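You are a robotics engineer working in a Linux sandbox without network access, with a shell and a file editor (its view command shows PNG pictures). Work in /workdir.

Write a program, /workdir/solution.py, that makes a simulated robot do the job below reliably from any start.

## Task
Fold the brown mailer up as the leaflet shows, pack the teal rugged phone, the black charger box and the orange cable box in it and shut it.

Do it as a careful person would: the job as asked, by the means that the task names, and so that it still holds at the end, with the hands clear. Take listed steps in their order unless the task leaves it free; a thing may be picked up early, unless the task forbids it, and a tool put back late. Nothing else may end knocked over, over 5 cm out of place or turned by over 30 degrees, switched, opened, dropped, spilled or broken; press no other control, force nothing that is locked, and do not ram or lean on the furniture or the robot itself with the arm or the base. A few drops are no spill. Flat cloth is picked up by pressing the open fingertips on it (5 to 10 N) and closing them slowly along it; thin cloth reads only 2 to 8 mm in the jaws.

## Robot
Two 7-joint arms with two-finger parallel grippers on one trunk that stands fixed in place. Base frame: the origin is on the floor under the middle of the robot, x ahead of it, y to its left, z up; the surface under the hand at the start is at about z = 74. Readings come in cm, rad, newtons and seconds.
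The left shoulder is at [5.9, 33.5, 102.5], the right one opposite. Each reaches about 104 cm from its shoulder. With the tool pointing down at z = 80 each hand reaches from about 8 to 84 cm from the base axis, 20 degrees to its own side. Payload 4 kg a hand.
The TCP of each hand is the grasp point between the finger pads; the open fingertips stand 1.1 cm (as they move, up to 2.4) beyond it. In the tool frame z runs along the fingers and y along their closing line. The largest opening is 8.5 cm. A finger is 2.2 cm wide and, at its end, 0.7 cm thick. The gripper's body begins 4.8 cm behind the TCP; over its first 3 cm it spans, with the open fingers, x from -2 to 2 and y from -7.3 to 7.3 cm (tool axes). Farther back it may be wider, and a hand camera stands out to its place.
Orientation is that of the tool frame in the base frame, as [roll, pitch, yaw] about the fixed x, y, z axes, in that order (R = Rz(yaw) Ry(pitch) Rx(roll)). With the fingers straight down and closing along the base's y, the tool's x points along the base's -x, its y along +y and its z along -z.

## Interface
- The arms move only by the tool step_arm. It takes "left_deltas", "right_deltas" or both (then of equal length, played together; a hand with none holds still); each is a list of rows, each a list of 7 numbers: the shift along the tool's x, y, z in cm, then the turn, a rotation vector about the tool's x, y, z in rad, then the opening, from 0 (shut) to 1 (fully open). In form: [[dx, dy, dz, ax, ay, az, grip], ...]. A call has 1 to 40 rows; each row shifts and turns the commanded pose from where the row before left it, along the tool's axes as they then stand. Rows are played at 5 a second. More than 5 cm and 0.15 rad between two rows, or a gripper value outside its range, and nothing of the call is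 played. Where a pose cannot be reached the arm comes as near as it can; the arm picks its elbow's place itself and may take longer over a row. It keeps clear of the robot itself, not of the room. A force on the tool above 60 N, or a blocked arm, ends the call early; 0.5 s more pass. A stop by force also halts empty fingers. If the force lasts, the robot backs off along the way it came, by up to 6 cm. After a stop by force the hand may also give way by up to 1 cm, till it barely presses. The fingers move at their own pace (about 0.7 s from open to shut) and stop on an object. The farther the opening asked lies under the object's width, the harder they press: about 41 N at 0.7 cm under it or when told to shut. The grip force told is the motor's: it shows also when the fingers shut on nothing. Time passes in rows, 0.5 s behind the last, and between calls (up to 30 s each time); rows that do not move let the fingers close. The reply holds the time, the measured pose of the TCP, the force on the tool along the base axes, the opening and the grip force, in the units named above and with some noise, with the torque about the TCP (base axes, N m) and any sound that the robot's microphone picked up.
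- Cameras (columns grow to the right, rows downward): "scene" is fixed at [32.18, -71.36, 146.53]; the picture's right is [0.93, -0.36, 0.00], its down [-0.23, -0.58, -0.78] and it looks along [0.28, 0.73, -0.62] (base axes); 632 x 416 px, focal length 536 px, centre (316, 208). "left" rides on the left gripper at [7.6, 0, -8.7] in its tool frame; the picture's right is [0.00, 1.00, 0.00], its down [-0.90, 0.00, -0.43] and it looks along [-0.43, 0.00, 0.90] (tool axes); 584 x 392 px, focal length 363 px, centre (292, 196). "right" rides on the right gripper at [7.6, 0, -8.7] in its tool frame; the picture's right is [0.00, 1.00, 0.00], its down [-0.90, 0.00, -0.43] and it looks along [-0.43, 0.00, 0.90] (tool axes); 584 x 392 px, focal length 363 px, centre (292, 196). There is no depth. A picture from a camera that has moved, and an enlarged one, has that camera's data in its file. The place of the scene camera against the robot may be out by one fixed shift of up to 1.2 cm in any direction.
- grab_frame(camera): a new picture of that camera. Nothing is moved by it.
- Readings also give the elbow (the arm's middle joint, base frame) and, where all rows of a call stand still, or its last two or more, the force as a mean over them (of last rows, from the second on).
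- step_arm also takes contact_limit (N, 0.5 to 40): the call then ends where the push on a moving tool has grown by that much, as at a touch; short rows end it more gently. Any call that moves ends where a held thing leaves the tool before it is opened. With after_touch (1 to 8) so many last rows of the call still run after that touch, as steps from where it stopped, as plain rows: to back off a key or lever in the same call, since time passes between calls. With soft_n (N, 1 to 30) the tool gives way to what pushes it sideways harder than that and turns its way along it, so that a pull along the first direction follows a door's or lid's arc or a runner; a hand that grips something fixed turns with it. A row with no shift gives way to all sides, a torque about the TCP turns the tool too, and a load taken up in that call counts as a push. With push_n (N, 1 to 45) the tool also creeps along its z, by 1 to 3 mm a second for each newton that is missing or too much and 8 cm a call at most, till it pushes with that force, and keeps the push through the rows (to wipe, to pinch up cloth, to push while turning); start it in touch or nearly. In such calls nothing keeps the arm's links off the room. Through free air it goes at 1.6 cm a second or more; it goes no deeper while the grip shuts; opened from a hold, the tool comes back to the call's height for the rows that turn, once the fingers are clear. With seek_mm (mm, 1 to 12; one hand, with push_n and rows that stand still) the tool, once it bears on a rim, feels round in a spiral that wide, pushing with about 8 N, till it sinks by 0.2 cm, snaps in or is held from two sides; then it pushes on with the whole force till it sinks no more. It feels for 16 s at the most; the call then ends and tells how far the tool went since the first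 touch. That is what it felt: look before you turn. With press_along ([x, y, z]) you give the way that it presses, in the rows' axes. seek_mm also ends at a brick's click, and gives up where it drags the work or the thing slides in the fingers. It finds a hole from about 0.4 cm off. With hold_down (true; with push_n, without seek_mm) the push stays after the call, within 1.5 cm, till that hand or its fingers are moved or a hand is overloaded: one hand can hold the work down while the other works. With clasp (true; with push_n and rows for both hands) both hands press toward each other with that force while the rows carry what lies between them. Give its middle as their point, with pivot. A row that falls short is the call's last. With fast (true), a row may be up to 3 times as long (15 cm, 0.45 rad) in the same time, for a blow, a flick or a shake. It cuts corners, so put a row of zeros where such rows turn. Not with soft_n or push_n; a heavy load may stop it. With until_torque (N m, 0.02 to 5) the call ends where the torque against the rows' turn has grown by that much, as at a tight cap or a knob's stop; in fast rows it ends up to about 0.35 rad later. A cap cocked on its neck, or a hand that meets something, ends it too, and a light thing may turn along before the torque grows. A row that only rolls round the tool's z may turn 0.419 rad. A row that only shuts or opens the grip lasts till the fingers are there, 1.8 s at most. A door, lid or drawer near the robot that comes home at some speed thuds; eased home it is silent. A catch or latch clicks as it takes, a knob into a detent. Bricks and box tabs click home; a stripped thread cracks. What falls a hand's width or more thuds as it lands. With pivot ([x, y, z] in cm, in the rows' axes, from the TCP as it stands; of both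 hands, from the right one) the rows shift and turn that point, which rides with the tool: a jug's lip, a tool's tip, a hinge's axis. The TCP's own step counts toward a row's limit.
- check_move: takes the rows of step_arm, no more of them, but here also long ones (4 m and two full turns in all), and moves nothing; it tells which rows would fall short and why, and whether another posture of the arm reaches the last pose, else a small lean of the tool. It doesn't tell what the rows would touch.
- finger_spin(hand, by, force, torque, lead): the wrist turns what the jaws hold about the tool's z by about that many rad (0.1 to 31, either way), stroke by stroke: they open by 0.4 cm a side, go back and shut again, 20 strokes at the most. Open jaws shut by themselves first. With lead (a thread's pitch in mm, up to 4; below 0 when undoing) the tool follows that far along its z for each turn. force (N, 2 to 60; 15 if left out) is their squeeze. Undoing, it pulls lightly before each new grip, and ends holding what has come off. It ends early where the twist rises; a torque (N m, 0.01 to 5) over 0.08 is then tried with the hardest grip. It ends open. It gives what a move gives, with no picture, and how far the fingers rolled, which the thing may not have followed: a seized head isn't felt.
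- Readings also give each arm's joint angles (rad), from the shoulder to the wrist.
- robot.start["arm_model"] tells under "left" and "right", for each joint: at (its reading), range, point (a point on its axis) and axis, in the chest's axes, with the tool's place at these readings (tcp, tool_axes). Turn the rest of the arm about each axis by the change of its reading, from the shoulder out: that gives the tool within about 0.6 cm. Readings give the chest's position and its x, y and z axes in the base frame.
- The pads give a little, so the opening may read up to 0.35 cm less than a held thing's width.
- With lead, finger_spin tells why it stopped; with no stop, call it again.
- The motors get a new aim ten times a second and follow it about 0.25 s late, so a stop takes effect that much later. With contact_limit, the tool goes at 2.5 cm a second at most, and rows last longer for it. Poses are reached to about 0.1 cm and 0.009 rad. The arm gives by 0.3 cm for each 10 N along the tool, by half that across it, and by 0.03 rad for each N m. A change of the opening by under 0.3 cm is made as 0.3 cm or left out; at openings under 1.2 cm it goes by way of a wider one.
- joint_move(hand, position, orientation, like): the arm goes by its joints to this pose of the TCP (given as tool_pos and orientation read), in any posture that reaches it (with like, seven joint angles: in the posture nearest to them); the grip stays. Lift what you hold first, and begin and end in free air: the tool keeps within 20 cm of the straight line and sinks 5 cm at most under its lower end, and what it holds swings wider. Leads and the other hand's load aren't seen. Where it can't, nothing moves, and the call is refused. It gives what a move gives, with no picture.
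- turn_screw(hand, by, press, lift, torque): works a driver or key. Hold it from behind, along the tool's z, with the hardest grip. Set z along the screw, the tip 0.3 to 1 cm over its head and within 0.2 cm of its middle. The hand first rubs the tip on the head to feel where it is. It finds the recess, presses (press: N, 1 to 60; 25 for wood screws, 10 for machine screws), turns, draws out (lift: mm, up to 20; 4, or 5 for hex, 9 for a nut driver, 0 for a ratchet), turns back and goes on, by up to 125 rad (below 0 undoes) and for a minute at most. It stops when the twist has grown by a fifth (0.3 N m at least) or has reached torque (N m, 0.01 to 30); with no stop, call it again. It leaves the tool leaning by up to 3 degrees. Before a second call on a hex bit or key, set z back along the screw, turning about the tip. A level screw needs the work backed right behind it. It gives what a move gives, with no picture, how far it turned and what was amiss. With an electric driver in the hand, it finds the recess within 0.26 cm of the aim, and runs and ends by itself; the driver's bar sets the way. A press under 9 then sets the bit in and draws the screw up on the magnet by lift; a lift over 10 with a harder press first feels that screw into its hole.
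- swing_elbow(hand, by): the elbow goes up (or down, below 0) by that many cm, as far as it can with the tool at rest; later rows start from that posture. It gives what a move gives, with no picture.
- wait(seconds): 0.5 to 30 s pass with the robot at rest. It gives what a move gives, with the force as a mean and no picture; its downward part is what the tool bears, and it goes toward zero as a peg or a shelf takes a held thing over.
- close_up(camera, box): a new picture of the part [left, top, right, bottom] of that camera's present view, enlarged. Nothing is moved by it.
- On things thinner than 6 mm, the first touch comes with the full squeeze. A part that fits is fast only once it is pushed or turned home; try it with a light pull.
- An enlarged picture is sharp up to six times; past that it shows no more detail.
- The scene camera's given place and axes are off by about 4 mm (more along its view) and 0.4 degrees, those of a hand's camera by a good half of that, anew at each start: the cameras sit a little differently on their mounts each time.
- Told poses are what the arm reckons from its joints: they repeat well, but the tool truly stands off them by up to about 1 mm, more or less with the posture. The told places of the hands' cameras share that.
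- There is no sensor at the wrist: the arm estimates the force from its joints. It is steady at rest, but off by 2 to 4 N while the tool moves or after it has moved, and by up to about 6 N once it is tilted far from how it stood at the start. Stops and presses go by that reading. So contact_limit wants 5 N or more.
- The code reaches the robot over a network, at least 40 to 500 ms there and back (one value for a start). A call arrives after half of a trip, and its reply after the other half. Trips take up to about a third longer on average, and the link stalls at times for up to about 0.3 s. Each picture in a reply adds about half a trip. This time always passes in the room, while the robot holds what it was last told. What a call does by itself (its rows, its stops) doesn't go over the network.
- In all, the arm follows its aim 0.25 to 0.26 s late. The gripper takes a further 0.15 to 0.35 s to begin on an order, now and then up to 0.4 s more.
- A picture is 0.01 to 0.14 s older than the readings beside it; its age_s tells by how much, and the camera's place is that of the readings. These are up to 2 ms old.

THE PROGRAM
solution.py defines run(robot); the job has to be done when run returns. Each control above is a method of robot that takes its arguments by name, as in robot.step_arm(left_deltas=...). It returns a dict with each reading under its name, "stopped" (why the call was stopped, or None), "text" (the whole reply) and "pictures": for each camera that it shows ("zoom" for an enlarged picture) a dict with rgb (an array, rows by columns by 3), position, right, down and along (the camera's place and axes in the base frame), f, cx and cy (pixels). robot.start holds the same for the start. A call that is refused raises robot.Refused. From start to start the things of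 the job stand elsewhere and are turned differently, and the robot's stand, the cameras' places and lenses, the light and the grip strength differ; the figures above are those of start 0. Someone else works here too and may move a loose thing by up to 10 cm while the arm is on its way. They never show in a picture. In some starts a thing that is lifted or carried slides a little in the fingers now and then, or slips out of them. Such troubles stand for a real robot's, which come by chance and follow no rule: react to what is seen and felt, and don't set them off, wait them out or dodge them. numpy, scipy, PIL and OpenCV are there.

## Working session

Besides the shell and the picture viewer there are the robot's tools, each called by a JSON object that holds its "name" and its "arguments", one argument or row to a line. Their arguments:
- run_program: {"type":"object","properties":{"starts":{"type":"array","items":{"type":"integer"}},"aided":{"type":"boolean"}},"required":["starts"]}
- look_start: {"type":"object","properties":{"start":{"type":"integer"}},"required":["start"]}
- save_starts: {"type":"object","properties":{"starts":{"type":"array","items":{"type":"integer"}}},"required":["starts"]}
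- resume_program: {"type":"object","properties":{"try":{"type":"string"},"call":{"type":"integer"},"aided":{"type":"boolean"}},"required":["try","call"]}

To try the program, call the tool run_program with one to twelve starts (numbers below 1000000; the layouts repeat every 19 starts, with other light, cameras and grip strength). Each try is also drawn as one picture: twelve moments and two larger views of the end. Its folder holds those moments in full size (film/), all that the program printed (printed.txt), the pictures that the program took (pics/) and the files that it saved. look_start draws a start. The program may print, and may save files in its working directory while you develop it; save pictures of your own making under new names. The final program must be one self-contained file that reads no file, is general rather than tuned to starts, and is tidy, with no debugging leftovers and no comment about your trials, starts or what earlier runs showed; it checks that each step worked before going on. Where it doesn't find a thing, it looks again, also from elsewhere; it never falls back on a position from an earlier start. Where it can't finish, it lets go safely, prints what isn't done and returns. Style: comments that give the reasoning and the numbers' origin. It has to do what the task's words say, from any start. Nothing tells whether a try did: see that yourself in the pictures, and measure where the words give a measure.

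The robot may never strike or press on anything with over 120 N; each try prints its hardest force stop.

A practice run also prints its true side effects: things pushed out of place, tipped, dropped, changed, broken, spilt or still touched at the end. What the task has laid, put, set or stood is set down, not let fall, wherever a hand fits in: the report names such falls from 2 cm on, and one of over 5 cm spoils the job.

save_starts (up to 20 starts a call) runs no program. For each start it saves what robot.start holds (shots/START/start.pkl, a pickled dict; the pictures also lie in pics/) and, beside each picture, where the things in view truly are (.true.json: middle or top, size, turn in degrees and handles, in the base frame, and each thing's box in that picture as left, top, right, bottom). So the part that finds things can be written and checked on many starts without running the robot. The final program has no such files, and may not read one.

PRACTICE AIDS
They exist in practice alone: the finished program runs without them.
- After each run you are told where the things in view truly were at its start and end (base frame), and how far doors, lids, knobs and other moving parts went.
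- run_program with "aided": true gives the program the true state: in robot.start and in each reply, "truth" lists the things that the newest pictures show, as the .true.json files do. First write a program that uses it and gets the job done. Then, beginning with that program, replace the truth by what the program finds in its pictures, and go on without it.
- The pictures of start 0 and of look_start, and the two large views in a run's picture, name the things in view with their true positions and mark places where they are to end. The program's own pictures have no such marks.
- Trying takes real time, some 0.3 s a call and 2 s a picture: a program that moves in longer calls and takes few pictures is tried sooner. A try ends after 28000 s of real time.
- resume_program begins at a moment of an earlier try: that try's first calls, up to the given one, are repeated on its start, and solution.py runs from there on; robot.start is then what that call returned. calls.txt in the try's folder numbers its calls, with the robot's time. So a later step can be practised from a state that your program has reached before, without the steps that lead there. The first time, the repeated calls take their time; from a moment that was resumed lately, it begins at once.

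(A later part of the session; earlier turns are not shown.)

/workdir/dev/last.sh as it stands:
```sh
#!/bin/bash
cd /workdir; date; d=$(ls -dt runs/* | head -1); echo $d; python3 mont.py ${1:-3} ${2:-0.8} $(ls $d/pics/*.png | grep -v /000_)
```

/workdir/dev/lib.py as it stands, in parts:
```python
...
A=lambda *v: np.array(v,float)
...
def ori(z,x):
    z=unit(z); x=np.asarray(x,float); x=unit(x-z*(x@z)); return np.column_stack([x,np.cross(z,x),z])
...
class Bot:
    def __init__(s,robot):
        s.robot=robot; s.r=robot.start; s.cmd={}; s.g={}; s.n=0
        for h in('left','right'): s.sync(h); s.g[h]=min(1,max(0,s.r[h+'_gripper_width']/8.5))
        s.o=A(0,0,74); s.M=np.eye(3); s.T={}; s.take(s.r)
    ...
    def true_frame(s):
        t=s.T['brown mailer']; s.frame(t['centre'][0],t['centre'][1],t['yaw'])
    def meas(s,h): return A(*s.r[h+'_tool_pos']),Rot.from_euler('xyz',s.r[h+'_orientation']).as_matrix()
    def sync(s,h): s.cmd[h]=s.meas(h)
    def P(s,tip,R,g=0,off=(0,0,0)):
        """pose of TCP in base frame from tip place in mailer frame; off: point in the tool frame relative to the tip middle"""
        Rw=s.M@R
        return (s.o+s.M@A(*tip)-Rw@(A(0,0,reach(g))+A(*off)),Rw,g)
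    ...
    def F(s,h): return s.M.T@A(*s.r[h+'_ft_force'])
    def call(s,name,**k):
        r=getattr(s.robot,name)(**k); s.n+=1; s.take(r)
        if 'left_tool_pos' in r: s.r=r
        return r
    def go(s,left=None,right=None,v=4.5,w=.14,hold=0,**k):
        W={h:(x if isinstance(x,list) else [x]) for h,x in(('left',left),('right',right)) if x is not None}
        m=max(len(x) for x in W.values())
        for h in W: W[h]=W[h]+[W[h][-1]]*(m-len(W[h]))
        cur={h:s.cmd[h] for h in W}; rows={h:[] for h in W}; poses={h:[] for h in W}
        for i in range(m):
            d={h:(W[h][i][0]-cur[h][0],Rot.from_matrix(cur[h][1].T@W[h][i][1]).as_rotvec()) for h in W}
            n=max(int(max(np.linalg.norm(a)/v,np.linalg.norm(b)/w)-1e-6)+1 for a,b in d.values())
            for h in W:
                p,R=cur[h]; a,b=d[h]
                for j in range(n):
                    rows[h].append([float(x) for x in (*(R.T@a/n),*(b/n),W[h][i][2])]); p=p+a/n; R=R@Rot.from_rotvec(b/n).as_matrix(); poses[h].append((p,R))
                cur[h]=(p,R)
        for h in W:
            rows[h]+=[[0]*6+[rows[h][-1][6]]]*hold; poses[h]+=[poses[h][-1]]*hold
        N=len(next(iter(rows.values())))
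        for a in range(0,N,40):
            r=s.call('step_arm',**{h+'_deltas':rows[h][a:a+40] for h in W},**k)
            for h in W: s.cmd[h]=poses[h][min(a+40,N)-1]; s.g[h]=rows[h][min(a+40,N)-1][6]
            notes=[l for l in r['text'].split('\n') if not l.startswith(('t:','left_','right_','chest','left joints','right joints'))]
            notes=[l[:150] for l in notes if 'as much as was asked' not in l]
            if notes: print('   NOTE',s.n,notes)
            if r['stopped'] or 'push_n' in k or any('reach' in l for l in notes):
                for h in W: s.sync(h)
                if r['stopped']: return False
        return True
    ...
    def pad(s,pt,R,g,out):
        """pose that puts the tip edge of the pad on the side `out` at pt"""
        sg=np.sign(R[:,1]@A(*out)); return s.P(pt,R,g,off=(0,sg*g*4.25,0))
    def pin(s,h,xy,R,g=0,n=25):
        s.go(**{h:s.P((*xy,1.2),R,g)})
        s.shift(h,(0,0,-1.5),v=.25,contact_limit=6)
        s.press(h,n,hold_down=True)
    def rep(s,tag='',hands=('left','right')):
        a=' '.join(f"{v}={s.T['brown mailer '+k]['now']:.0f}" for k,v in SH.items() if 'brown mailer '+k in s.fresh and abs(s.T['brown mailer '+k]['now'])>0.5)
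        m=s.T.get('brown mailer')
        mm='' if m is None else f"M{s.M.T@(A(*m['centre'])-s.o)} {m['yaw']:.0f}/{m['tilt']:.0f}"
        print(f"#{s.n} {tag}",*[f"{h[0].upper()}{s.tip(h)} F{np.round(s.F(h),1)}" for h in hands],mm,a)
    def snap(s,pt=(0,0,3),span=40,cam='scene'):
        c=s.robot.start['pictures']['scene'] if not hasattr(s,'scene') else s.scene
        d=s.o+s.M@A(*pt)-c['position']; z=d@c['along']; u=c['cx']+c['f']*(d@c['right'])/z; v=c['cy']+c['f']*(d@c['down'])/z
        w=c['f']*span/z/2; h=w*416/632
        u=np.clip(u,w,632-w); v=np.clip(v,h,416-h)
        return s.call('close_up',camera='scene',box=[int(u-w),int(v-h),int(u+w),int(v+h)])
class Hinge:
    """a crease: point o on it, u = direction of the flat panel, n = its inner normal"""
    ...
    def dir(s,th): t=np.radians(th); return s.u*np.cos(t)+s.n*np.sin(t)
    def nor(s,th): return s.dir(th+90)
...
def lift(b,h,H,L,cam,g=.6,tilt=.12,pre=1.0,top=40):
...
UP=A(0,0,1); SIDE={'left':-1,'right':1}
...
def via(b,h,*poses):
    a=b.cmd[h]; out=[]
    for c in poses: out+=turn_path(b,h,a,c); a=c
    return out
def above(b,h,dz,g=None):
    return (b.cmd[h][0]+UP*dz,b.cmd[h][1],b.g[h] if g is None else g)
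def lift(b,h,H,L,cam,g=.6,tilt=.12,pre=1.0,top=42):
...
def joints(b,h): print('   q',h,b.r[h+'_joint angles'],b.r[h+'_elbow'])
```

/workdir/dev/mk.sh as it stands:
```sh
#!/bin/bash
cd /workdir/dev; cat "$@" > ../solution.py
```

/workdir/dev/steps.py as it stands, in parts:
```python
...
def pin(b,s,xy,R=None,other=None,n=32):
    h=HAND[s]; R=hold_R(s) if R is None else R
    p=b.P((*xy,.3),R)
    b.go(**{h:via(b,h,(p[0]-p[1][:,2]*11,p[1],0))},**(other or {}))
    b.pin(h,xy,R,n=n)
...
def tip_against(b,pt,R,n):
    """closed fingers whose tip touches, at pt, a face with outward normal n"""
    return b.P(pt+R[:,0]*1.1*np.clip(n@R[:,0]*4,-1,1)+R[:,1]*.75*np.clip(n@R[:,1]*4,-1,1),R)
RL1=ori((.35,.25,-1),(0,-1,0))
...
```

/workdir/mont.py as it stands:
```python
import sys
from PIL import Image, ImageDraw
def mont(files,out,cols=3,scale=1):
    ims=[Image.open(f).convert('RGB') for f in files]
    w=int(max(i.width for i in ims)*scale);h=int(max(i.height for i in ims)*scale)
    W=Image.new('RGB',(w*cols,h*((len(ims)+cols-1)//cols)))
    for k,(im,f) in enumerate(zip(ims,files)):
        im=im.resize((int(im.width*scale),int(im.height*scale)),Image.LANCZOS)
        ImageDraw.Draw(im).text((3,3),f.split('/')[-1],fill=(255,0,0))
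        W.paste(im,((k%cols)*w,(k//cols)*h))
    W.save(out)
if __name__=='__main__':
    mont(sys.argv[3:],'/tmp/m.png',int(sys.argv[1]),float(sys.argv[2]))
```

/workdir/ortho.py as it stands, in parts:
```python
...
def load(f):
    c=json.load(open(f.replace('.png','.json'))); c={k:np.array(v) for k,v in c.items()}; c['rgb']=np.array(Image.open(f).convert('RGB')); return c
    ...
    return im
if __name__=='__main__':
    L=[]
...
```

{"name": "run_program", "arguments": {
  "starts": [16],
  "aided": true
}}

```text
start 16: the program ran to its end; ended at 159 s after 54 calls; force stops 1, the hardest at 60 N; side effects: mailer is still touched; picture: runs/014_start16/film.png
truly, at the start (base frame, cm): brown mailer middle [41.4, 8.6, 74.1], turned -98.0 degrees; teal rugged phone middle [56.2, 34.4, 74.8], turned -107.0 degrees; brown mailer inside top [41.8, 8.5, 74.3], turned -98.0 degrees; black charger box middle [65.7, -16.9, 75.3], turned -84.0 degrees; orange cable box middle [37.8, -25.9, 74.9], turned 179.0 degrees; brown mailer left back ear middle [51.9, 19.4, 74.1], turned to 0.0 degrees (shut 90.0, open 0.0); brown mailer left wall top middle [43.6, 24.9, 74.1], turned to 0.0 degrees (shut 90.0, open 0.0); brown mailer left outer wall middle [43.1, 21.4, 74.1], turned to -0.0 degrees (shut 90.0, open 0.0); brown mailer left inner wall middle [44.1, 28.3, 74.1], turned to 0.0 degrees (shut 90.0, open 0.0); brown mailer left lid wing middle [60.7, 17.1, 74.1], turned to 0.0 degrees (shut 90.0, open 0.0); brown mailer back wall middle [50.4, 7.4, 74.1], turned to -0.0 degrees (shut 90.0, open 0.0); brown mailer left front ear middle [34.2, 21.8, 74.1], turned to -0.0 degrees (shut 90.0, open 0.0); brown mailer right back ear middle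 [48.7, -4.6, 74.1], turned to -0.0 degrees (shut 90.0, open 0.0); brown mailer right inner wall middle [38.8, -11.2, 74.1], turned to 0.0 degrees (shut 90.0, open 0.0); brown mailer right lid wing middle [57.8, -4.8, 74.1], turned to 0.0 degrees (shut 90.0, open 0.0); brown mailer right wall top middle [39.2, -7.8, 74.1], turned to 0.0 degrees (shut 90.0, open 0.0)
truly, at the end (base frame, cm): brown mailer middle [42.1, 8.9, 74.1], turned -91.0 degrees; teal rugged phone middle [56.2, 34.4, 74.8], turned -107.0 degrees; brown mailer inside top [42.5, 8.9, 74.3], turned -91.0 degrees; black charger box middle [65.7, -16.9, 75.3], turned -84.0 degrees; orange cable box middle [37.8, -25.9, 74.9], turned 179.0 degrees; brown mailer front wall middle [35.6, 9.1, 77.2], turned to 79.4 degrees (shut 90.0, open 0.0); brown mailer left wall top middle [42.5, 25.4, 74.2], turned to -0.0 degrees (shut 90.0, open 0.0); brown mailer left outer wall middle [42.4, 21.9, 74.2], turned to 0.0 degrees (shut 90.0, open 0.0); brown mailer left inner wall middle [42.5, 28.8, 74.2], turned to -0.0 degrees (shut 90.0, open 0.0); brown mailer left front ear middle [34.6, 20.9, 76.9], turned to -29.7 degrees (shut 90.0, open 0.0); brown mailer right outer wall middle [41.8, -4.1, 74.2], turned to 0.1 degrees (shut 90.0, open 0.0); brown mailer right front ear middle [34.0, -2.6, 76.9], turned to -30.4 degrees (shut 90.0, open 0.0); brown mailer back wall middle [51.1, 8.7, 74.1], turned to 0.0 degrees (shut 90.0, open 0.0); brown mailer right back ear middle [50.7, -3.2, 75.0], turned to 19.0 degrees (shut 90.0, open 0.0); brown mailer right wall top middle [41.7, -7.5, 74.2], turned to -0.5 degrees (shut 90.0, open 0.0); brown mailer left back ear middle [51.3, 20.8, 74.2], turned to 0.3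 degrees (shut 90.0, open 0.0)
truly, parts that move: brown mailer left back ear turns from 90 (shut) to 0 (open) degrees: 0 at the start, 0 to 0.3 on the way, 0.3 at the end; brown mailer left wall top turns from 90 (shut) to 0 (open) degrees: 0 at the start, 0 to 0 on the way, -0 at the end; brown mailer left outer wall turns from 90 (shut) to 0 (open) degrees: -0 at the start, -0 to 0.2 on the way, 0 at the end; brown mailer left inner wall turns from 90 (shut) to 0 (open) degrees: 0 at the start, 0 to 0 on the way, -0 at the end; brown mailer left lid wing turns from 90 (shut) to 0 (open) degrees: 0 at the start, 0 to 0.1 on the way, 0.1 at the end; brown mailer back wall turns from 90 (shut) to 0 (open) degrees: -0 at the start, -0 to -0 on the way, 0 at the end; brown mailer left front ear turns from 90 (shut) to 0 (open) degrees: -0 at the start, -31.2 to 0.1 on the way, -29.7 at the end; brown mailer right back ear turns from 90 (shut) to 0 (open) degrees: -0 at the start, -0 to 40.6 on the way, 19 at the end
4] F[ 3.   1.6 20. ] M[-0.42  0.14  0.2 ] -93/0 Rbe=19
#25 out M[-0.42  0.14  0.2 ] -93/0 Rbe=19
   NOTE 26 ['stops so far: 1, the hardest at 60 N']
   NOTE 27 ['stops so far: 1, the hardest at 60 N']
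   NOTE 28 ['stops so far: 1, the hardest at 60 N']
   NOTE 29 ['stops so far: 1, the hardest at 60 N']
#30 pin L[-4.23  2.62  0.5 ] F[-6.5 -8.9 33.1] R[16.22 -2.55  0.34] F[ 2.5  1.9 19.7] M[0.  0.  0.1] -93/0 Ri=1 Rbe=19
   NOTE 31 ['stops so far: 1, the hardest at 60 N']
   NOTE 32 ['stops so far: 1, the hardest at 60 N']
   NOTE 33 ['stops so far: 1, the hardest at 60 N']
   NOTE 34 ['stops so far: 1, the hardest at 60 N']
   NOTE 35 ['stops so far: 1, the hardest at 60 N']
#35 42 R[ 4.13 -7.86  3.78] F[  2.5 -11.7  -0.2] M[0.07 0.5  0.1 ] -92/0 F=34
   NOTE 36 ['stops so far: 1, the hardest at 60 N']
#36 off R[  5.98 -13.47   2.99] F[-0.8  2.4 -1.6] M[0.07 0.5  0.1 ] -92/0 F=12
   NOTE 37 ['stops so far: 1, the hardest at 60 N']
#37 175 R[ 5.12 -2.04  2.32] F[  9.8 -18.2  25.5] M[0.07 0.6  0.1 ] -92/0 F=149 Lfe=-31 Rfe=-31 Rbe=19
   NOTE 38 ['stops so far: 1, the hardest at 60 N']
#38 rel R[ 8.03 -8.48  8.95] F[-2.4  0.2 -1.3] M[0.07 0.6  0.1 ] -92/0 F=80 Lfe=-31 Rfe=-31
   NOTE 39 ['stops so far: 1, the hardest at 60 N']
#39 ear R[5.14 5.93 3.41] F[0.6 0.9 0. ] M[0.  0.  0.1] -92/0 F=80 Lfe=-31 Rfe=-31 Rbe=19
   NOTE 40 ['stops so far: 1, the hardest at 60 N']
   NOTE 41 ['stops so far: 1, the hardest at 60 N']
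#41 ear R[ 5.53 -5.58  3.21] F[ 1.6  4.9 -0.6] M[0.  0.  0.1] -92/0 F=79 Lfe=-31 Rfe=-31 Rbe=19
   NOTE 42 ['stops so far: 1, the hardest at 60 N']
#43 ears M[0.  0.  0.1] -92/0 F=80 Lfe=-31 Rfe=-31 Rbe=19
   NOTE 44 ['stops so far: 1, the hardest at 60 N']
   NOTE 45 ['stops so far: 1, the hardest at 60 N']
   NOTE 46 ['stops so far: 1, the hardest at 60 N']
   NOTE 47 ['stops so far: 1, the hardest at 60 N']
#48 pin L[-18.82   0.12  10.62] F[-0.6 -2.2 -0.3] R[ 3.05 -0.92  0.48] F[ 6.1 -4.4 30.3] M[0.  0.  0.1] -92/0 F=79 Lfe=-30 Rfe=-30 Rbe=19
   NOTE 49 ['stops so far: 1, the hardest at 60 N']
   NOTE 50 ['stops so far: 1, the hardest at 60 N']
#50 ear L[-5.08  5.95  1.9 ] F[-1.4 -1.8 -0.7] M[0.  0.  0.1] -92/0 F=79 Lfe=-30 Rfe=-30 Rbe=19
   NOTE 51 ['stops so far: 1, the hardest at 60 N']
   NOTE 52 ['stops so far: 1, the hardest at 60 N']
#52 ear L[-5.6  -5.42  1.9 ] F[-3.3  4.5  0.5] M[0.  0.  0.1] -91/0 F=79 Lfe=-30 Rfe=-30 Rbe=19
   NOTE 53 ['stops so far: 1, the hardest at 60 N']
#54 ears M[0.  0.  0.1] -91/0 F=79 Lfe=-30 Rfe=-30 Rbe=19
```

```bash
cd /workdir; dev/last.sh 3 0.7
```

```text
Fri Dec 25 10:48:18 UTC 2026
runs/014_start16
```

View /tmp/m.png

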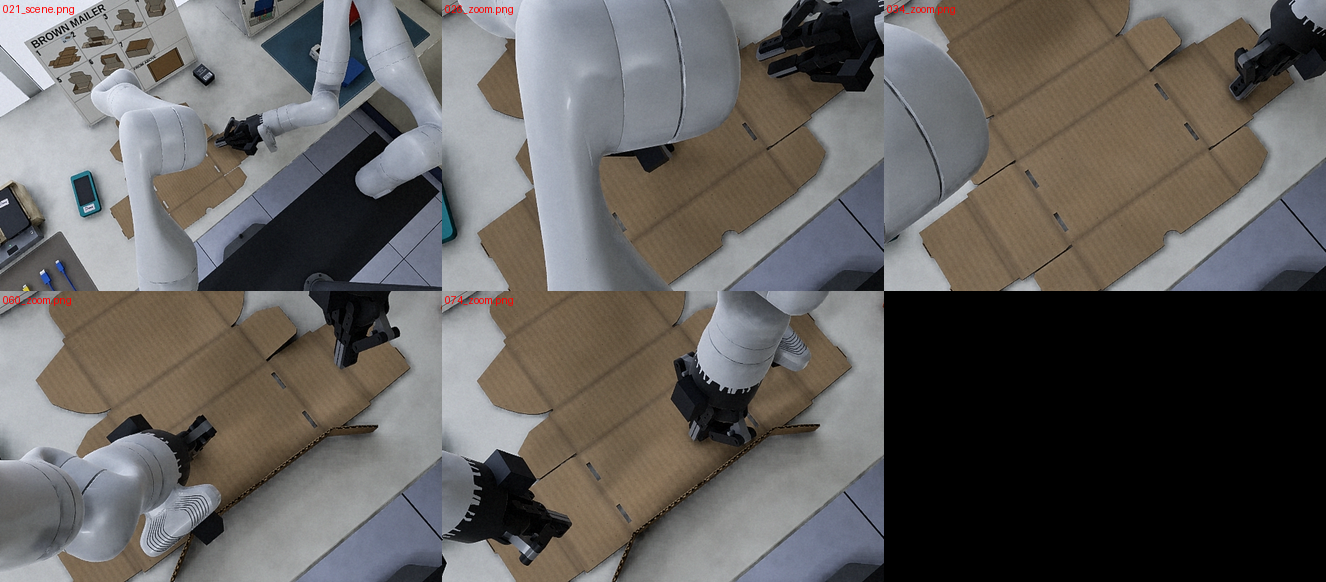

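```bash
cd /workdir; grep -v 'stops so far: 1, the hardest at 60 N.\]$' runs/014_start16/printed.txt | head -16 | cut -c1-330; ls runs/014_start16/film; sed -i "s/if 'as much as was asked' not in l\]/if 'as much as was asked' not in l and not l.startswith('stops so far')]/" dev/lib.py
```

```text
#4 pin L[-2.13  2.99  0.48] F[-6.  -4.9 32. ] R[14.9   7.92 14.02] F[-1.4  2.8  1.3] M[0.  0.  0.1] -98/0 
#7 in R[12.2   8.62  0.2 ] F[11.4 -1.3  5.3] M[0.  0.  0.1] -98/0 
#8 ear R[10.86  8.64  3.76] F[ 9.2 -1.   6.5] M[0.  0.  0.1] -98/0 Rbe=41
   NOTE 9 ['stops so far: 1, the hardest at 60 N', 'stopped in row 6 (left hand): the force on the tool passed its limit at 60 N (the readings are from after the stop); the commanded pose is now the mea']
#10 pinch R[10.75  8.88  2.55] F[-1.   3.5  0.7] M[-0.42  0.14  0.1 ] -93/0 Rbe=19
0.0
#12 138 R[12.31  4.    2.45] F[-0.   1.7  1.1] M[-0.42  0.14  0.2 ] -93/0 Rbe=19
#15 hand L[-0.87  3.56  3.06] F[ 0.4 -0.7  1.4] R[12.29  4.    2.46] F[-1.9  1.1 -0.5] M[-0.42  0.14  0.2 ] -93/0 Rbe=19
#16 open L[-0.9   3.58  3.09] F[ 0.4 -0.8  1.4] R[12.28  4.    2.47] F[-1.8  1.1 -0.5] M[-0.42  0.14  0.2 ] -93/0 Rbe=19
#17 out L[-0.88  3.59  3.08] F[ 0.8 -1.4  1. ] R[14.26  3.19  3.67] F[-1.6 -0.5 -0.2] M[-0.42  0.14  0.2 ] -93/0 Rbe=19
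#18 175 L[-0.77  0.29  1.09] F[ 1.  -1.9  2. ] M[-0.42  0.14  0.2 ] -93/0 Rbe=19
#19  L[-0.77  0.29  1.09] F[ 1.  -1.9  2. ] R[14.25  3.17  3.63] F[-2.5  0.5 -0.2] M[-0.42  0.14  0.2 ] -93/0 Rbe=19
#24 left out L[-22.23   3.12  14.05] F[-0.3 -1.5  1.9] R[15.98 -0.99  0.34] F[ 3.   1.6 20. ] M[-0.42  0.14  0.2 ] -93/0 Rbe=19
#25 out M[-0.42  0.14  0.2 ] -93/0 Rbe=19
#30 pin L[-4.23  2.62  0.5 ] F[-6.5 -8.9 33.1] R[16.22 -2.55  0.34] F[ 2.5  1.9 19.7] M[0.  0.  0.1] -93/0 Ri=1 Rbe=19
#35 42 R[ 4.13 -7.86  3.78] F[  2.5 -11.7  -0.2] M[0.07 0.5  0.1 ] -92/0 F=34
00_0s.png
01_11s.png
02_23s.png
03_42s.png
04_53s.png
05_65s.png
06_80s.png
07_94s.png
08_106s.png
09_124s.png
10_145s.png
11_159s.png
```

```bash
cd /workdir; cat > dev/e5.py <<'E'
def run(robot):
    b=Bot(robot); b.true_frame()
    pin(b,-1,(-5,3),RL1,other=dict(right=via(b,'right',b.P((15,8,14),ori((0,0,-1),(0,1,0)),.6)))); b.true_frame()
    def ang(n): return round(b.T['brown mailer '+n]['now'],1) if 'brown mailer '+n in b.fresh else None
    H=Hinge((9.48,8.6,.15),(1,0,0))
    R,path=lift(b,'right',H,5.32,(0,1,0)); b.go(right=path)
    R2=ori((-.3,0,-1),(0,1,0))
    b.go(right=[b.pad((15.5,8.6,3),R,.6,H.u),b.P((16.2,8.6,3),R2,0)],hold=2); b.go(right=b.P((16,8.6,.7),R2))
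    at=lambda t:b.P(H.at(t,5.2)-UP*1.0+H.u*.75,R2) if t<=90 else tip_against(b,H.at(t,4.2),R2,-H.nor(t))
    b.go(right=[at(t) for t in (18,26,36,48)])
    b.call('grab_frame',camera='scene')
    for top,hold in((110,0),(110,20),(140,0),(155,0),(168,0),(178,0),(186,0),(195,15)):
        b.go(right=[at(t) for t in list(np.arange(62,top,14))+[top]],hold=hold); a=ang('right back ear'); F=b.F('right')
        b.go(right=[at(t) for t in np.arange(top-14,top*.5-22,-14)]); print(top,hold,a,F,'rest',ang('right back ear'),ang('back wall'))
    b.go(right=above(b,'right',9))
    R2=ori((-0.25,0.1,-1),(-1,0,0)); g=.6
    H=Hinge((4,-5.91,.15),(0,-1,0))
    R,path=lift(b,'right',H,6.15,(-1,0,0))
    b.go(right=path)
    b.go(right=[b.pad((4,-12.8,3.4),R,g,H.u),b.P((6,-13.5,3),R2,0)],hold=2)
    H.o[0]=6
    at=lambda t:b.P(H.at(t,6.0)-UP*1.2+H.u*.75,R2) if t<=90 else tip_against(b,H.at(t,4.8),R2,-H.nor(t))
    b.go(right=[b.P((6,-13.2,.7),R2)]+[at(t) for t in (18,26,36,48,62,76,90,105,120)]); b.call('grab_frame',camera='scene')
    for t in (130,136,140,143,146,149,152,155,158,161,165):
        b.go(right=at(t)); print(t,ang('front wall'),ang('left front ear'),ang('right front ear'),b.F('right'))
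    b.snap((0,-6,2),30)
    for t in (155,145,135,120,100,80,60):
        b.go(right=at(t)); print(t,ang('front wall'),ang('left front ear'),ang('right front ear'),b.F('right'))
E
dev/mk.sh lib.py steps.py e5.py
```

```text
(no output)
```

{"name": "run_program", "arguments": {
  "starts": [16],
  "aided": true
}}

```text
start 16: the program ran to its end; ended at 112 s after 55 calls; force stops 0; side effects: mailer is still touched; picture: runs/015_start16/film.png
truly, at the start (base frame, cm): brown mailer middle [41.4, 8.6, 74.1], turned -98.0 degrees; teal rugged phone middle [56.2, 34.4, 74.8], turned -107.0 degrees; brown mailer inside top [41.8, 8.5, 74.3], turned -98.0 degrees; black charger box middle [65.7, -16.9, 75.3], turned -84.0 degrees; orange cable box middle [37.8, -25.9, 74.9], turned 179.0 degrees; brown mailer left back ear middle [51.9, 19.4, 74.1], turned to 0.0 degrees (shut 90.0, open 0.0); brown mailer left wall top middle [43.6, 24.9, 74.1], turned to 0.0 degrees (shut 90.0, open 0.0); brown mailer left outer wall middle [43.1, 21.4, 74.1], turned to -0.0 degrees (shut 90.0, open 0.0); brown mailer left inner wall middle [44.1, 28.3, 74.1], turned to 0.0 degrees (shut 90.0, open 0.0); brown mailer left lid wing middle [60.7, 17.1, 74.1], turned to 0.0 degrees (shut 90.0, open 0.0); brown mailer back wall middle [50.4, 7.4, 74.1], turned to -0.0 degrees (shut 90.0, open 0.0); brown mailer left front ear middle [34.2, 21.8, 74.1], turned to -0.0 degrees (shut 90.0, open 0.0); brown mailer right back ear middle [48.7, -4.6, 74.1], turned to -0.0 degrees (shut 90.0, open 0.0); brown mailer right inner wall middle [38.8, -11.2, 74.1], turned to 0.0 degrees (shut 90.0, open 0.0); brown mailer right lid wing middle [57.8, -4.8, 74.1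], turned to 0.0 degrees (shut 90.0, open 0.0); brown mailer right wall top middle [39.2, -7.8, 74.1], turned to 0.0 degrees (shut 90.0, open 0.0)
truly, at the end (base frame, cm): brown mailer middle [41.8, 8.5, 74.1], turned -96.0 degrees; teal rugged phone middle [56.2, 34.4, 74.8], turned -107.0 degrees; brown mailer inside top [42.2, 8.4, 74.3], turned -96.0 degrees; black charger box middle [65.7, -16.9, 75.3], turned -84.0 degrees; brown mailer left outer wall middle [43.2, 21.4, 74.2], turned to 0.1 degrees (shut 90.0, open 0.0); brown mailer front wall middle [32.8, 9.4, 74.4], turned to 5.4 degrees (shut 90.0, open 0.0); brown mailer right front ear middle [31.6, -2.6, 74.4], turned to -0.0 degrees (shut 90.0, open 0.0); brown mailer back wall middle [50.8, 7.5, 74.2], turned to 0.0 degrees (shut 90.0, open 0.0); brown mailer left back ear middle [51.9, 19.6, 74.2], turned to 0.0 degrees (shut 90.0, open 0.0); brown mailer left wall top middle [43.5, 24.9, 74.2], turned to -0.0 degrees (shut 90.0, open 0.0); brown mailer left front ear middle [34.2, 21.5, 74.4], turned to 0.0 degrees (shut 90.0, open 0.0); brown mailer right outer wall middle [40.4, -4.5, 74.2], turned to 0.0 degrees (shut 90.0, open 0.0); brown mailer left inner wall middle [43.9, 28.3, 74.2], turned to -0.0 degrees (shut 90.0, open 0.0); brown mailer right back ear middle [49.7, -1.4, 76.7], turned to 102.3 degrees (shut 90.0, open 0.0); brown mailer right wall top middle [40.0, -7.9, 74.2], turned to -0.0 degrees (shut 90.0, open 0.0); brown mailer left lid wing middle [60.9, 17.5, 74.2], turned to 0.0 degrees (shut 90.0, open 0.0)
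truly, parts that move: brown mailer left back ear turns from 90 (shut) to 0 (open) degrees: 0 at the start, 0 to 0 on the way, 0 at the end; brown mailer left wall top turns from 90 (shut) to 0 (open) degrees: 0 at the start, 0 to 0 on the way, -0 at the end; brown mailer left outer wall turns from 90 (shut) to 0 (open) degrees: -0 at the start, -0 to 0.1 on the way, 0.1 at the end; brown mailer left inner wall turns from 90 (shut) to 0 (open) degrees: 0 at the start, 0 to 0 on the way, -0 at the end; brown mailer left lid wing turns from 90 (shut) to 0 (open) degrees: 0 at the start, 0 to 0 on the way, 0 at the end; brown mailer back wall turns from 90 (shut) to 0 (open) degrees: -0 at the start, -0 to -0 on the way, 0 at the end; brown mailer left front ear turns from 90 (shut) to 0 (open) degrees: -0 at the start, -0 to -0 on the way, 0 at the end; brown mailer right back ear turns from 90 (shut) to 0 (open) degrees: -0 at the start, -0 to 172 on the way, 102.3 at the end
110 0 106.8 [0.71 2.12 1.2 ] rest 53.3 0.0
110 20 106.6 [ 1.46  1.82 -1.1 ] rest 60.7 0.0
140 0 135.9 [-0.1   0.69  0.5 ] rest 69.0 0.0
155 0 152.5 [0.65 1.1  1.1 ] rest 78.3 0.0
168 0 165.9 [-1.23  0.13  1.3 ] rest 86.5 0.0
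178 0 172.0 [ 2.83 -0.71  5.4 ] rest 93.2 0.0
186 0 172.0 [ 7.77 -3.55 14.4 ] rest 97.1 0.0
195 15 172.0 [11.03 -5.92 23.8 ] rest 102.4 0.0
130 5.4 0.0 -0.0 [ 0.71 -0.    1.8 ]
136 5.4 0.0 -0.0 [-0.4  -0.06  1.1 ]
140 5.4 0.0 -0.0 [-0.44  0.24 -0.4 ]
143 5.4 0.0 -0.0 [-1.55  0.29  1.1 ]
146 5.4 0.0 -0.0 [-0.36 -1.06 -0.5 ]
149 5.4 0.0 -0.0 [-1.41  0.71 -0.9 ]
152 5.4 0.0 -0.0 [-1.03  0.16 -2.2 ]
155 5.4 0.0 -0.0 [-0.33 -0.55 -0.5 ]
158 5.4 0.0 -0.0 [-1.21  0.74  0.2 ]
161 5.4 0.0 -0.0 [0.16 0.32 0.1 ]
165 5.4 0.0 -0.0 [-1.37 -1.    0.7 ]
155 5.4 0.0 -0.0 [ 1.32 -0.02 -1.4 ]
145 5.4 0.0 -0.0 [-0.24 -0.44 -4.  ]
135 5.4 0.0 -0.0 [ 0.69  0.8  -0.1 ]
120 5.4 0.0 -0.0 [ 0.04  1.12 -1.6 ]
100 5.4 0.0 -0.0 [-1.14  2.36 -0.6 ]
80 5.4 0.0 -0.0 [-0.88 -0.93  0.8 ]
60 5.4 0.0 -0.0 [-1.16  0.34 -1.  ]
```

```bash
cd /workdir; python3 - <<'E'
s=open('dev/e5.py').read()
a=s.index("    for top,hold in((110")
s=s[:a]+'''    for top,hold in((128,0),(128,0),(128,2),(128,4),(128,8),(128,16),(128,30)):
        b.go(right=[at(t) for t in list(np.arange(48,top,14))+[top]])
        if hold: b.call('wait',seconds=hold)
        a=ang('right back ear'); F=b.F('right')
        b.go(right=[at(t) for t in np.arange(top-14,35,-14)]); print(top,hold,a,F,'rest',ang('right back ear'))
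    for i in range(3): b.call('wait',seconds=10); print('rest',ang('right back ear'))
'''
open('dev/e6.py','w').write(s)
E
dev/mk.sh lib.py steps.py e6.py
```

```text
(no output)
```

{"name": "run_program", "arguments": {
  "starts": [16],
  "aided": true
}}

```text
start 16: the program ran to its end; ended at 155 s after 34 calls; force stops 0; side effects: mailer is still touched; picture: runs/016_start16/film.png
truly, at the start (base frame, cm): brown mailer middle [41.4, 8.6, 74.1], turned -98.0 degrees; teal rugged phone middle [56.2, 34.4, 74.8], turned -107.0 degrees; brown mailer inside top [41.8, 8.5, 74.3], turned -98.0 degrees; black charger box middle [65.7, -16.9, 75.3], turned -84.0 degrees; orange cable box middle [37.8, -25.9, 74.9], turned 179.0 degrees; brown mailer left back ear middle [51.9, 19.4, 74.1], turned to 0.0 degrees (shut 90.0, open 0.0); brown mailer left wall top middle [43.6, 24.9, 74.1], turned to 0.0 degrees (shut 90.0, open 0.0); brown mailer left outer wall middle [43.1, 21.4, 74.1], turned to -0.0 degrees (shut 90.0, open 0.0); brown mailer left inner wall middle [44.1, 28.3, 74.1], turned to 0.0 degrees (shut 90.0, open 0.0); brown mailer left lid wing middle [60.7, 17.1, 74.1], turned to 0.0 degrees (shut 90.0, open 0.0); brown mailer back wall middle [50.4, 7.4, 74.1], turned to -0.0 degrees (shut 90.0, open 0.0); brown mailer left front ear middle [34.2, 21.8, 74.1], turned to -0.0 degrees (shut 90.0, open 0.0); brown mailer right back ear middle [48.7, -4.6, 74.1], turned to -0.0 degrees (shut 90.0, open 0.0); brown mailer right inner wall middle [38.8, -11.2, 74.1], turned to 0.0 degrees (shut 90.0, open 0.0); brown mailer right lid wing middle [57.8, -4.8, 74.1], turned to 0.0 degrees (shut 90.0, open 0.0); brown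 mailer right wall top middle [39.2, -7.8, 74.1], turned to 0.0 degrees (shut 90.0, open 0.0)
truly, at the end (base frame, cm): brown mailer middle [41.5, 8.5, 74.1], turned -97.0 degrees; teal rugged phone middle [56.2, 34.4, 74.8], turned -107.0 degrees; brown mailer inside top [41.9, 8.5, 74.3], turned -97.0 degrees; black charger box middle [65.7, -16.9, 75.3], turned -84.0 degrees; orange cable box middle [37.8, -25.9, 74.9], turned 179.0 degrees; brown mailer right back ear middle [49.1, -2.8, 76.7], turned to 73.0 degrees (shut 90.0, open 0.0); brown mailer left outer wall middle [43.2, 21.4, 74.2], turned to 0.1 degrees (shut 90.0, open 0.0); brown mailer back wall middle [50.5, 7.4, 74.1], turned to 0.0 degrees (shut 90.0, open 0.0); brown mailer left back ear middle [51.9, 19.4, 74.2], turned to 0.1 degrees (shut 90.0, open 0.0); brown mailer right wall top middle [39.5, -7.8, 74.2], turned to -0.0 degrees (shut 90.0, open 0.0); brown mailer right outer wall middle [39.9, -4.4, 74.2], turned to 0.0 degrees (shut 90.0, open 0.0); brown mailer right inner wall middle [39.0, -11.2, 74.2], turned to -0.0 degrees (shut 90.0, open 0.0); brown mailer left wall top middle [43.6, 24.9, 74.2], turned to -0.0 degrees (shut 90.0, open 0.0); brown mailer right lid wing middle [58.0, -4.7, 74.2], turned to -0.0 degrees (shut 90.0, open 0.0); brown mailer front wall middle [32.6, 9.7, 74.2], turned to 0.0 degrees (shut 90.0, open 0.0); brown mailer left front ear middle [34.2, 21.7, 74.2], turned to 0.0 degrees (shut 90.0, open 0.0)
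truly, parts that move: brown mailer left back ear turns from 90 (shut) to 0 (open) degrees: 0 at the start, 0 to 0.1 on the way, 0.1 at the end; brown mailer left wall top turns from 90 (shut) to 0 (open) degrees: 0 at the start, 0 to 0 on the way, -0 at the end; brown mailer left outer wall turns from 90 (shut) to 0 (open) degrees: -0 at the start, -0 to 0.1 on the way, 0.1 at the end; brown mailer left inner wall turns from 90 (shut) to 0 (open) degrees: 0 at the start, 0 to 0 on the way, -0 at the end; brown mailer left lid wing turns from 90 (shut) to 0 (open) degrees: 0 at the start, 0 to 0 on the way, 0 at the end; brown mailer back wall turns from 90 (shut) to 0 (open) degrees: -0 at the start, -0 to -0 on the way, 0 at the end; brown mailer left front ear turns from 90 (shut) to 0 (open) degrees: -0 at the start, -0 to -0 on the way, 0 at the end; brown mailer right back ear turns from 90 (shut) to 0 (open) degrees: -0 at the start, -0 to 124.2 on the way, 73 at the end
128 0 124.1 [0.94 1.24 1.8 ] rest 63.0
128 0 123.3 [1.45 2.63 0.1 ] rest 65.7
128 2 122.1 [-1.3  -0.08  0.8 ] rest 69.9
128 4 123.8 [1.47 1.72 0.2 ] rest 72.7
128 8 123.5 [0.22 2.05 0.9 ] rest 72.9
128 16 123.6 [0.27 0.95 0.9 ] rest 73.0
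128 30 123.4 [-0.17  1.9   0.9 ] rest 73.0
rest 73.0
rest 73.0
rest 73.0
```

```bash
cd /workdir
cat > dry.py <<'E'
"""kinematic dry run of solution.py: hand-hand clearance, wrist reach, lowest point"""
import sys,pickle,numpy as np,importlib.util
from scipy.spatial import cKDTree
from scipy.spatial.transform import Rotation as Rot
def reach(g): return np.sqrt(5.75**2-(g*8.5/2-0.57)**2)-3.3
def box(x0,x1,y0,y1,z0,z1,st=1.0):
    f=lambda a,b:np.linspace(a,b,max(2,int(abs(b-a)/st)+2)); return np.stack(np.meshgrid(f(x0,x1),f(y0,y1),f(z0,z1)),-1).reshape(-1,3)
_c={}
def cloud(g):
    g=round(g,1)
    if g in _c: return _c[g]
    t=reach(g); w=g*4.25; P=[]
    for s in(-1,1):
        P+=[box(-1.1,1.1,s*w,s*(w+.75),t-3.75,t),box(-1.95,1.95,s*w,s*(w+3.1),t-5.6,t-4.6),box(-1.95,1.95,0,s*(6+1.3*g),-7.5,-5.0)]
    a=np.linspace(0,6.28,20)
    for z in np.arange(-31,-6.5,1.5): r=3.75 if z>-11 else 4.6; P.append(np.c_[r*np.cos(a),r*np.sin(a),z+0*a])
    P+=[box(6.2,9,-1.4,1.4,-10.2,-7.2),box(4,8.5,-4.5,4.5,-20,-14,1.5),box(-6.5,-4,-2.5,2.5,-16,-11,1.5)]
    _c[g]=np.vstack(P); return _c[g]
class Fake:
    class Refused(Exception): pass
    def __init__(s,x,y,yaw):
        s.start=pickle.load(open('shots/16/start.pkl','rb')); s.n=0; s.t=0
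        s.truth=[dict(name='brown mailer',centre=[x,y,74.1],yaw=yaw,tilt=0)]; s.start['truth']=s.truth
        s.P={h:[np.array(s.start[h+'_tool_pos']),Rot.from_euler('xyz',s.start[h+'_orientation']).as_matrix(),1.] for h in('left','right')}
    def pts(s,h): p,R,g=s.P[h]; return p+cloud(g)@R.T
    def reply(s,stopped=None):
        r=dict(s.start); r.update(text='',stopped=stopped,truth=s.truth,t=s.t)
        for h,(p,R,g) in s.P.items(): r[h+'_tool_pos']=list(p); r[h+'_orientation']=list(Rot.from_matrix(R).as_euler('xyz')); r[h+'_gripper_width']=max(.36,g*8.5); r[h+'_mean force']=[0,0,0]
        return r
    def step_arm(s,left_deltas=None,right_deltas=None,**k):
        s.n+=1; D={h:d for h,d in(('left',left_deltas),('right',right_deltas)) if d}; dm=99; wr={h:[99,0] for h in D}; low=99; st=None
        for i in range(len(next(iter(D.values())))):
            s.t+=.2
            for h,d in D.items():
                p,R,g=s.P[h]; row=np.array(d[i]); s.P[h]=[p+R@row[:3],R@Rot.from_rotvec(row[3:6]).as_matrix(),row[6]]
                p,R,g=s.P[h]; w=np.linalg.norm(p-30.9*R[:,2]-[5.9,33.5 if h=='left' else -33.5,102.5]); wr[h]=[min(wr[h][0],w),max(wr[h][1],w)]
                low=min(low,s.pts(h)[np.abs(cloud(g)[:,2]-reach(g))>4,2].min()-74)
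                if 'contact_limit' in k and s.pts(h)[:,2].min()<74.05: st='touch'
            dm=min(dm,cKDTree(s.pts('left')).query(s.pts('right'),distance_upper_bound=8)[0].min())
            if st: break
        s.t+=.8; bad=[]
        if dm<2.5: bad.append(f'hands {dm:.1f}')
        if low<1.2: bad.append(f'low {low:.1f}')
        for h,(a,c) in wr.items():
            if a<25 or c>70: bad.append(f'{h} wrist {a:.0f}..{c:.0f}')
        if bad: sys.stderr.write(f'call {s.n} t={s.t:.0f} {[f.f_code.co_name for f in stack()][2:5]}: {bad}\n')
        return s.reply(st)
    def wait(s,seconds): s.n+=1; s.t+=seconds; return s.reply()
    def grab_frame(s,**k): return s.reply()
    close_up=grab_frame
def stack():
    f=sys._getframe(2); o=[]
    while f: o.append(f); f=f.f_back
    return o
if __name__=='__main__':
    import io,contextlib
    sp=importlib.util.spec_from_file_location('sol','solution.py'); m=importlib.util.module_from_spec(sp); sp.loader.exec_module(m)
    f=Fake(*[float(a) for a in sys.argv[1:4]])
    with contextlib.redirect_stdout(io.StringIO()): m.run(f)
    print('time',round(f.t),'calls',f.n)
E
cat > dev/steps.py <<'E'
HAND={-1:'left',1:'right'}
def hold_R(s): return ori((-.35*s,0,-1),(s,0,0))
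def pin(b,s,xy,R=None,other=None,n=32):
    h=HAND[s]; R=hold_R(s) if R is None else R
    p=b.P((*xy,.3),R)
    b.go(**{h:via(b,h,(p[0]-p[1][:,2]*11,p[1],0))},**(other or {}))
    b.pin(h,xy,R,n=n)
def unpin(b,s,to=(14,-3,16)):
    h=HAND[s]; p,R=b.cmd[h]
    b.go(**{h:[(p-R[:,2]*9,R,0),b.P((to[0]*s,to[1],to[2]),b.M.T@R)]})
def tip_against(b,pt,R,n,g=0,side=0):
    """fingers whose tip touches, at pt, a face with outward normal n"""
    return b.P(pt+R[:,0]*1.1*np.clip(n@R[:,0]*4,-1,1)+R[:,1]*.75*np.clip(n@R[:,1]*4,-1,1),R)
def front_wall(b,top=150):
    R2=ori((-0.25,0.1,-1),(-1,0,0)); g=.6
    H=Hinge((3.5,-5.91,.15),(0,-1,0))
    R,path=lift(b,'right',H,6.15,(-1,0,0))
    b.go(right=path); b.rep('42',['right'])
    b.go(right=[b.pad((3.5,-12.8,3.4),R,g,H.u),b.P((6,-13.5,3),R2,0)],hold=2); b.rep('off',['right'])
    H.o[0]=6.5
    at=lambda t:b.P(H.at(t,6.0)-UP*1.2+H.u*.75,R2) if t<=90 else tip_against(b,H.at(t,4.8),R2,-H.nor(t))
    b.go(right=[b.P((6.5,-13.2,.7),R2)]+[at(t) for t in (18,26,36,48,62,76,90,105,120,132,140,top)],hold=25); b.rep('top',['right'])
    b.go(right=[at(t) for t in (135,120,100)]+[b.P((6.5,-8.5,5),R2),b.P((8,-8.5,9),R2)]); b.rep('rel',['right'])
def ear_pose(b,s,f,th,ph,be,g,d=2.8,r=3.0,pad=False):
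    W=Hinge((9.48*s,5.91*f,.15),(0,f,0)); E=Hinge(W.at(th,r,0),(s,0,0),W.nor(th))
    be=np.radians(be); R=ori(-(np.cos(be)*E.dir(ph)+np.sin(be)*W.dir(th)),W.dir(th))
    return b.pad(E.at(ph,d),R,g,-E.nor(ph)) if pad else b.P(E.at(ph,d,0),R,g)
def back_wall(b,top=144):
    H=Hinge((9.48,8.6,.15),(1,0,0))
    R,path=lift(b,'right',H,5.32,(0,1,0)); b.rep('in',['right'])
    b.go(right=path); b.rep('ear',['right'])
    R2=b.M.T@ear_pose(b,1,1,0,75,30,0)[1]; g=.5
    at=lambda t:b.pad(H.at(t,5.0)+R2[:,2]*1.0,R2,g,H.u)
    b.go(right=[b.pad((15.6,8.6,3),R,g,H.u),b.pad((15.3,8.3,1.0),R2,g,H.u)]+[at(t) for t in (22,30,42,56,70)]); b.rep('up',['right'])
    b.go(right=[ear_pose(b,1,1,0,75,30,.3,3.8,pad=True),ear_pose(b,1,1,0,75,30,.2,pad=True)]); b.rep('slid',['right'])
    b.go(right=ear_pose(b,1,1,0,75,30,0),hold=3); b.rep('pinch',['right']); print(b.r['right_gripper_width'])
    unpin(b,-1,(24,-3,18))
    b.call('grab_frame',camera='scene')
    b.go(right=[ear_pose(b,1,1,t,p,30,0) for t,p in ((10,70),(20,62),(30,54),(45,42),(60,30),(75,18),(90,8),(105,-2),(120,-10),(135,-16),(top,-18))],hold=20); b.rep('top',['right'])
    joints(b,'right'); b.snap((0,0,5),50); b.rep()
    b.go(right=[ear_pose(b,1,1,t,p,30,0) for t,p in ((130,-14),(115,-6),(100,0),(85,5))])
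    b.go(right=ear_pose(b,1,1,85,5,30,.4),hold=2)
    b.go(right=ear_pose(b,1,1,85,5,30,.4,d=8,r=6))
    b.snap((0,0,5),50); b.rep('out',[])
def ears(b,s,top=160,more=1.0):
    h=HAND[s]
    for f in (1,-1):
        R=ori((-.65*s,.4,-1) if f>0 else (-.4*s,-.3,-1),(s,0,0)); E=Hinge((9.48*s,5.91*f,3.4),(s,0,0),(0,-f,0))
        at=lambda t,r=4.0:tip_against(b,E.at(t,r)+A(0,f*more*max(0,t-100)/60,0),R,-E.nor(t))
        b.go(**{h:via(b,h,b.P((19*s,5*f,9),R),b.P((17.5*s,9*f,3.4),R))+[at(-25)]+[at(t) for t in (0,20,40,60,80,100,120,140,152,top)]},hold=10); b.rep('ear',[h])
        b.go(**{h:[at(t) for t in (145,125,105,80)]+[b.P((15*s,2*f,7),R)]})
    b.snap((0,0,5),50); b.rep('ears',[])
E
cat > dev/e4.py <<'E'
def run(robot):
    b=Bot(robot); b.true_frame()
    pin(b,-1,(-1,3),other=dict(right=via(b,'right',b.P((3.5,-13,10),ori((0,0,-1),(-1,0,0)),.6)))); b.true_frame(); b.rep('pin')
    front_wall(b); b.true_frame(); back_wall(b)
    b.true_frame(); pin(b,-1,(-3,-1)); b.true_frame(); b.rep('pin')
    ears(b,1)
    unpin(b,-1,(19,0,12))
    b.true_frame(); pin(b,1,(3,-1)); b.true_frame(); b.rep('pin')
    ears(b,-1)
E
dev/mk.sh lib.py steps.py e4.py; python3 dry.py 41.4 8.6 -98; python3 dry.py 37 0 -90
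```

```text
time 118 calls 42
time 118 calls 42call 8 t=19 ['front_wall', 'run', '<module>']: ['hands 2.3']
call 20 t=57 ['back_wall', 'run', '<module>']: ['low 1.0']
call 21 t=59 ['back_wall', 'run', '<module>']: ['low 1.0']
call 8 t=19 ['front_wall', 'run', '<module>']: ['hands 2.3']
call 10 t=29 ['front_wall', 'run', '<module>']: ['right wrist 24..33']
call 20 t=57 ['back_wall', 'run', '<module>']: ['low 1.0']
call 21 t=60 ['back_wall', 'run', '<module>']: ['low 1.0']
call 29 t=80 ['ears', 'run', '<module>']: ['right wrist 23..38']
call 31 t=85 ['ears', 'run', '<module>']: ['right wrist 23..26']
call 39 t=107 ['ears', 'run', '<module>']: ['left wrist 23..33']
call 40 t=109 ['ears', 'run', '<module>']: ['left wrist 23..26']
```

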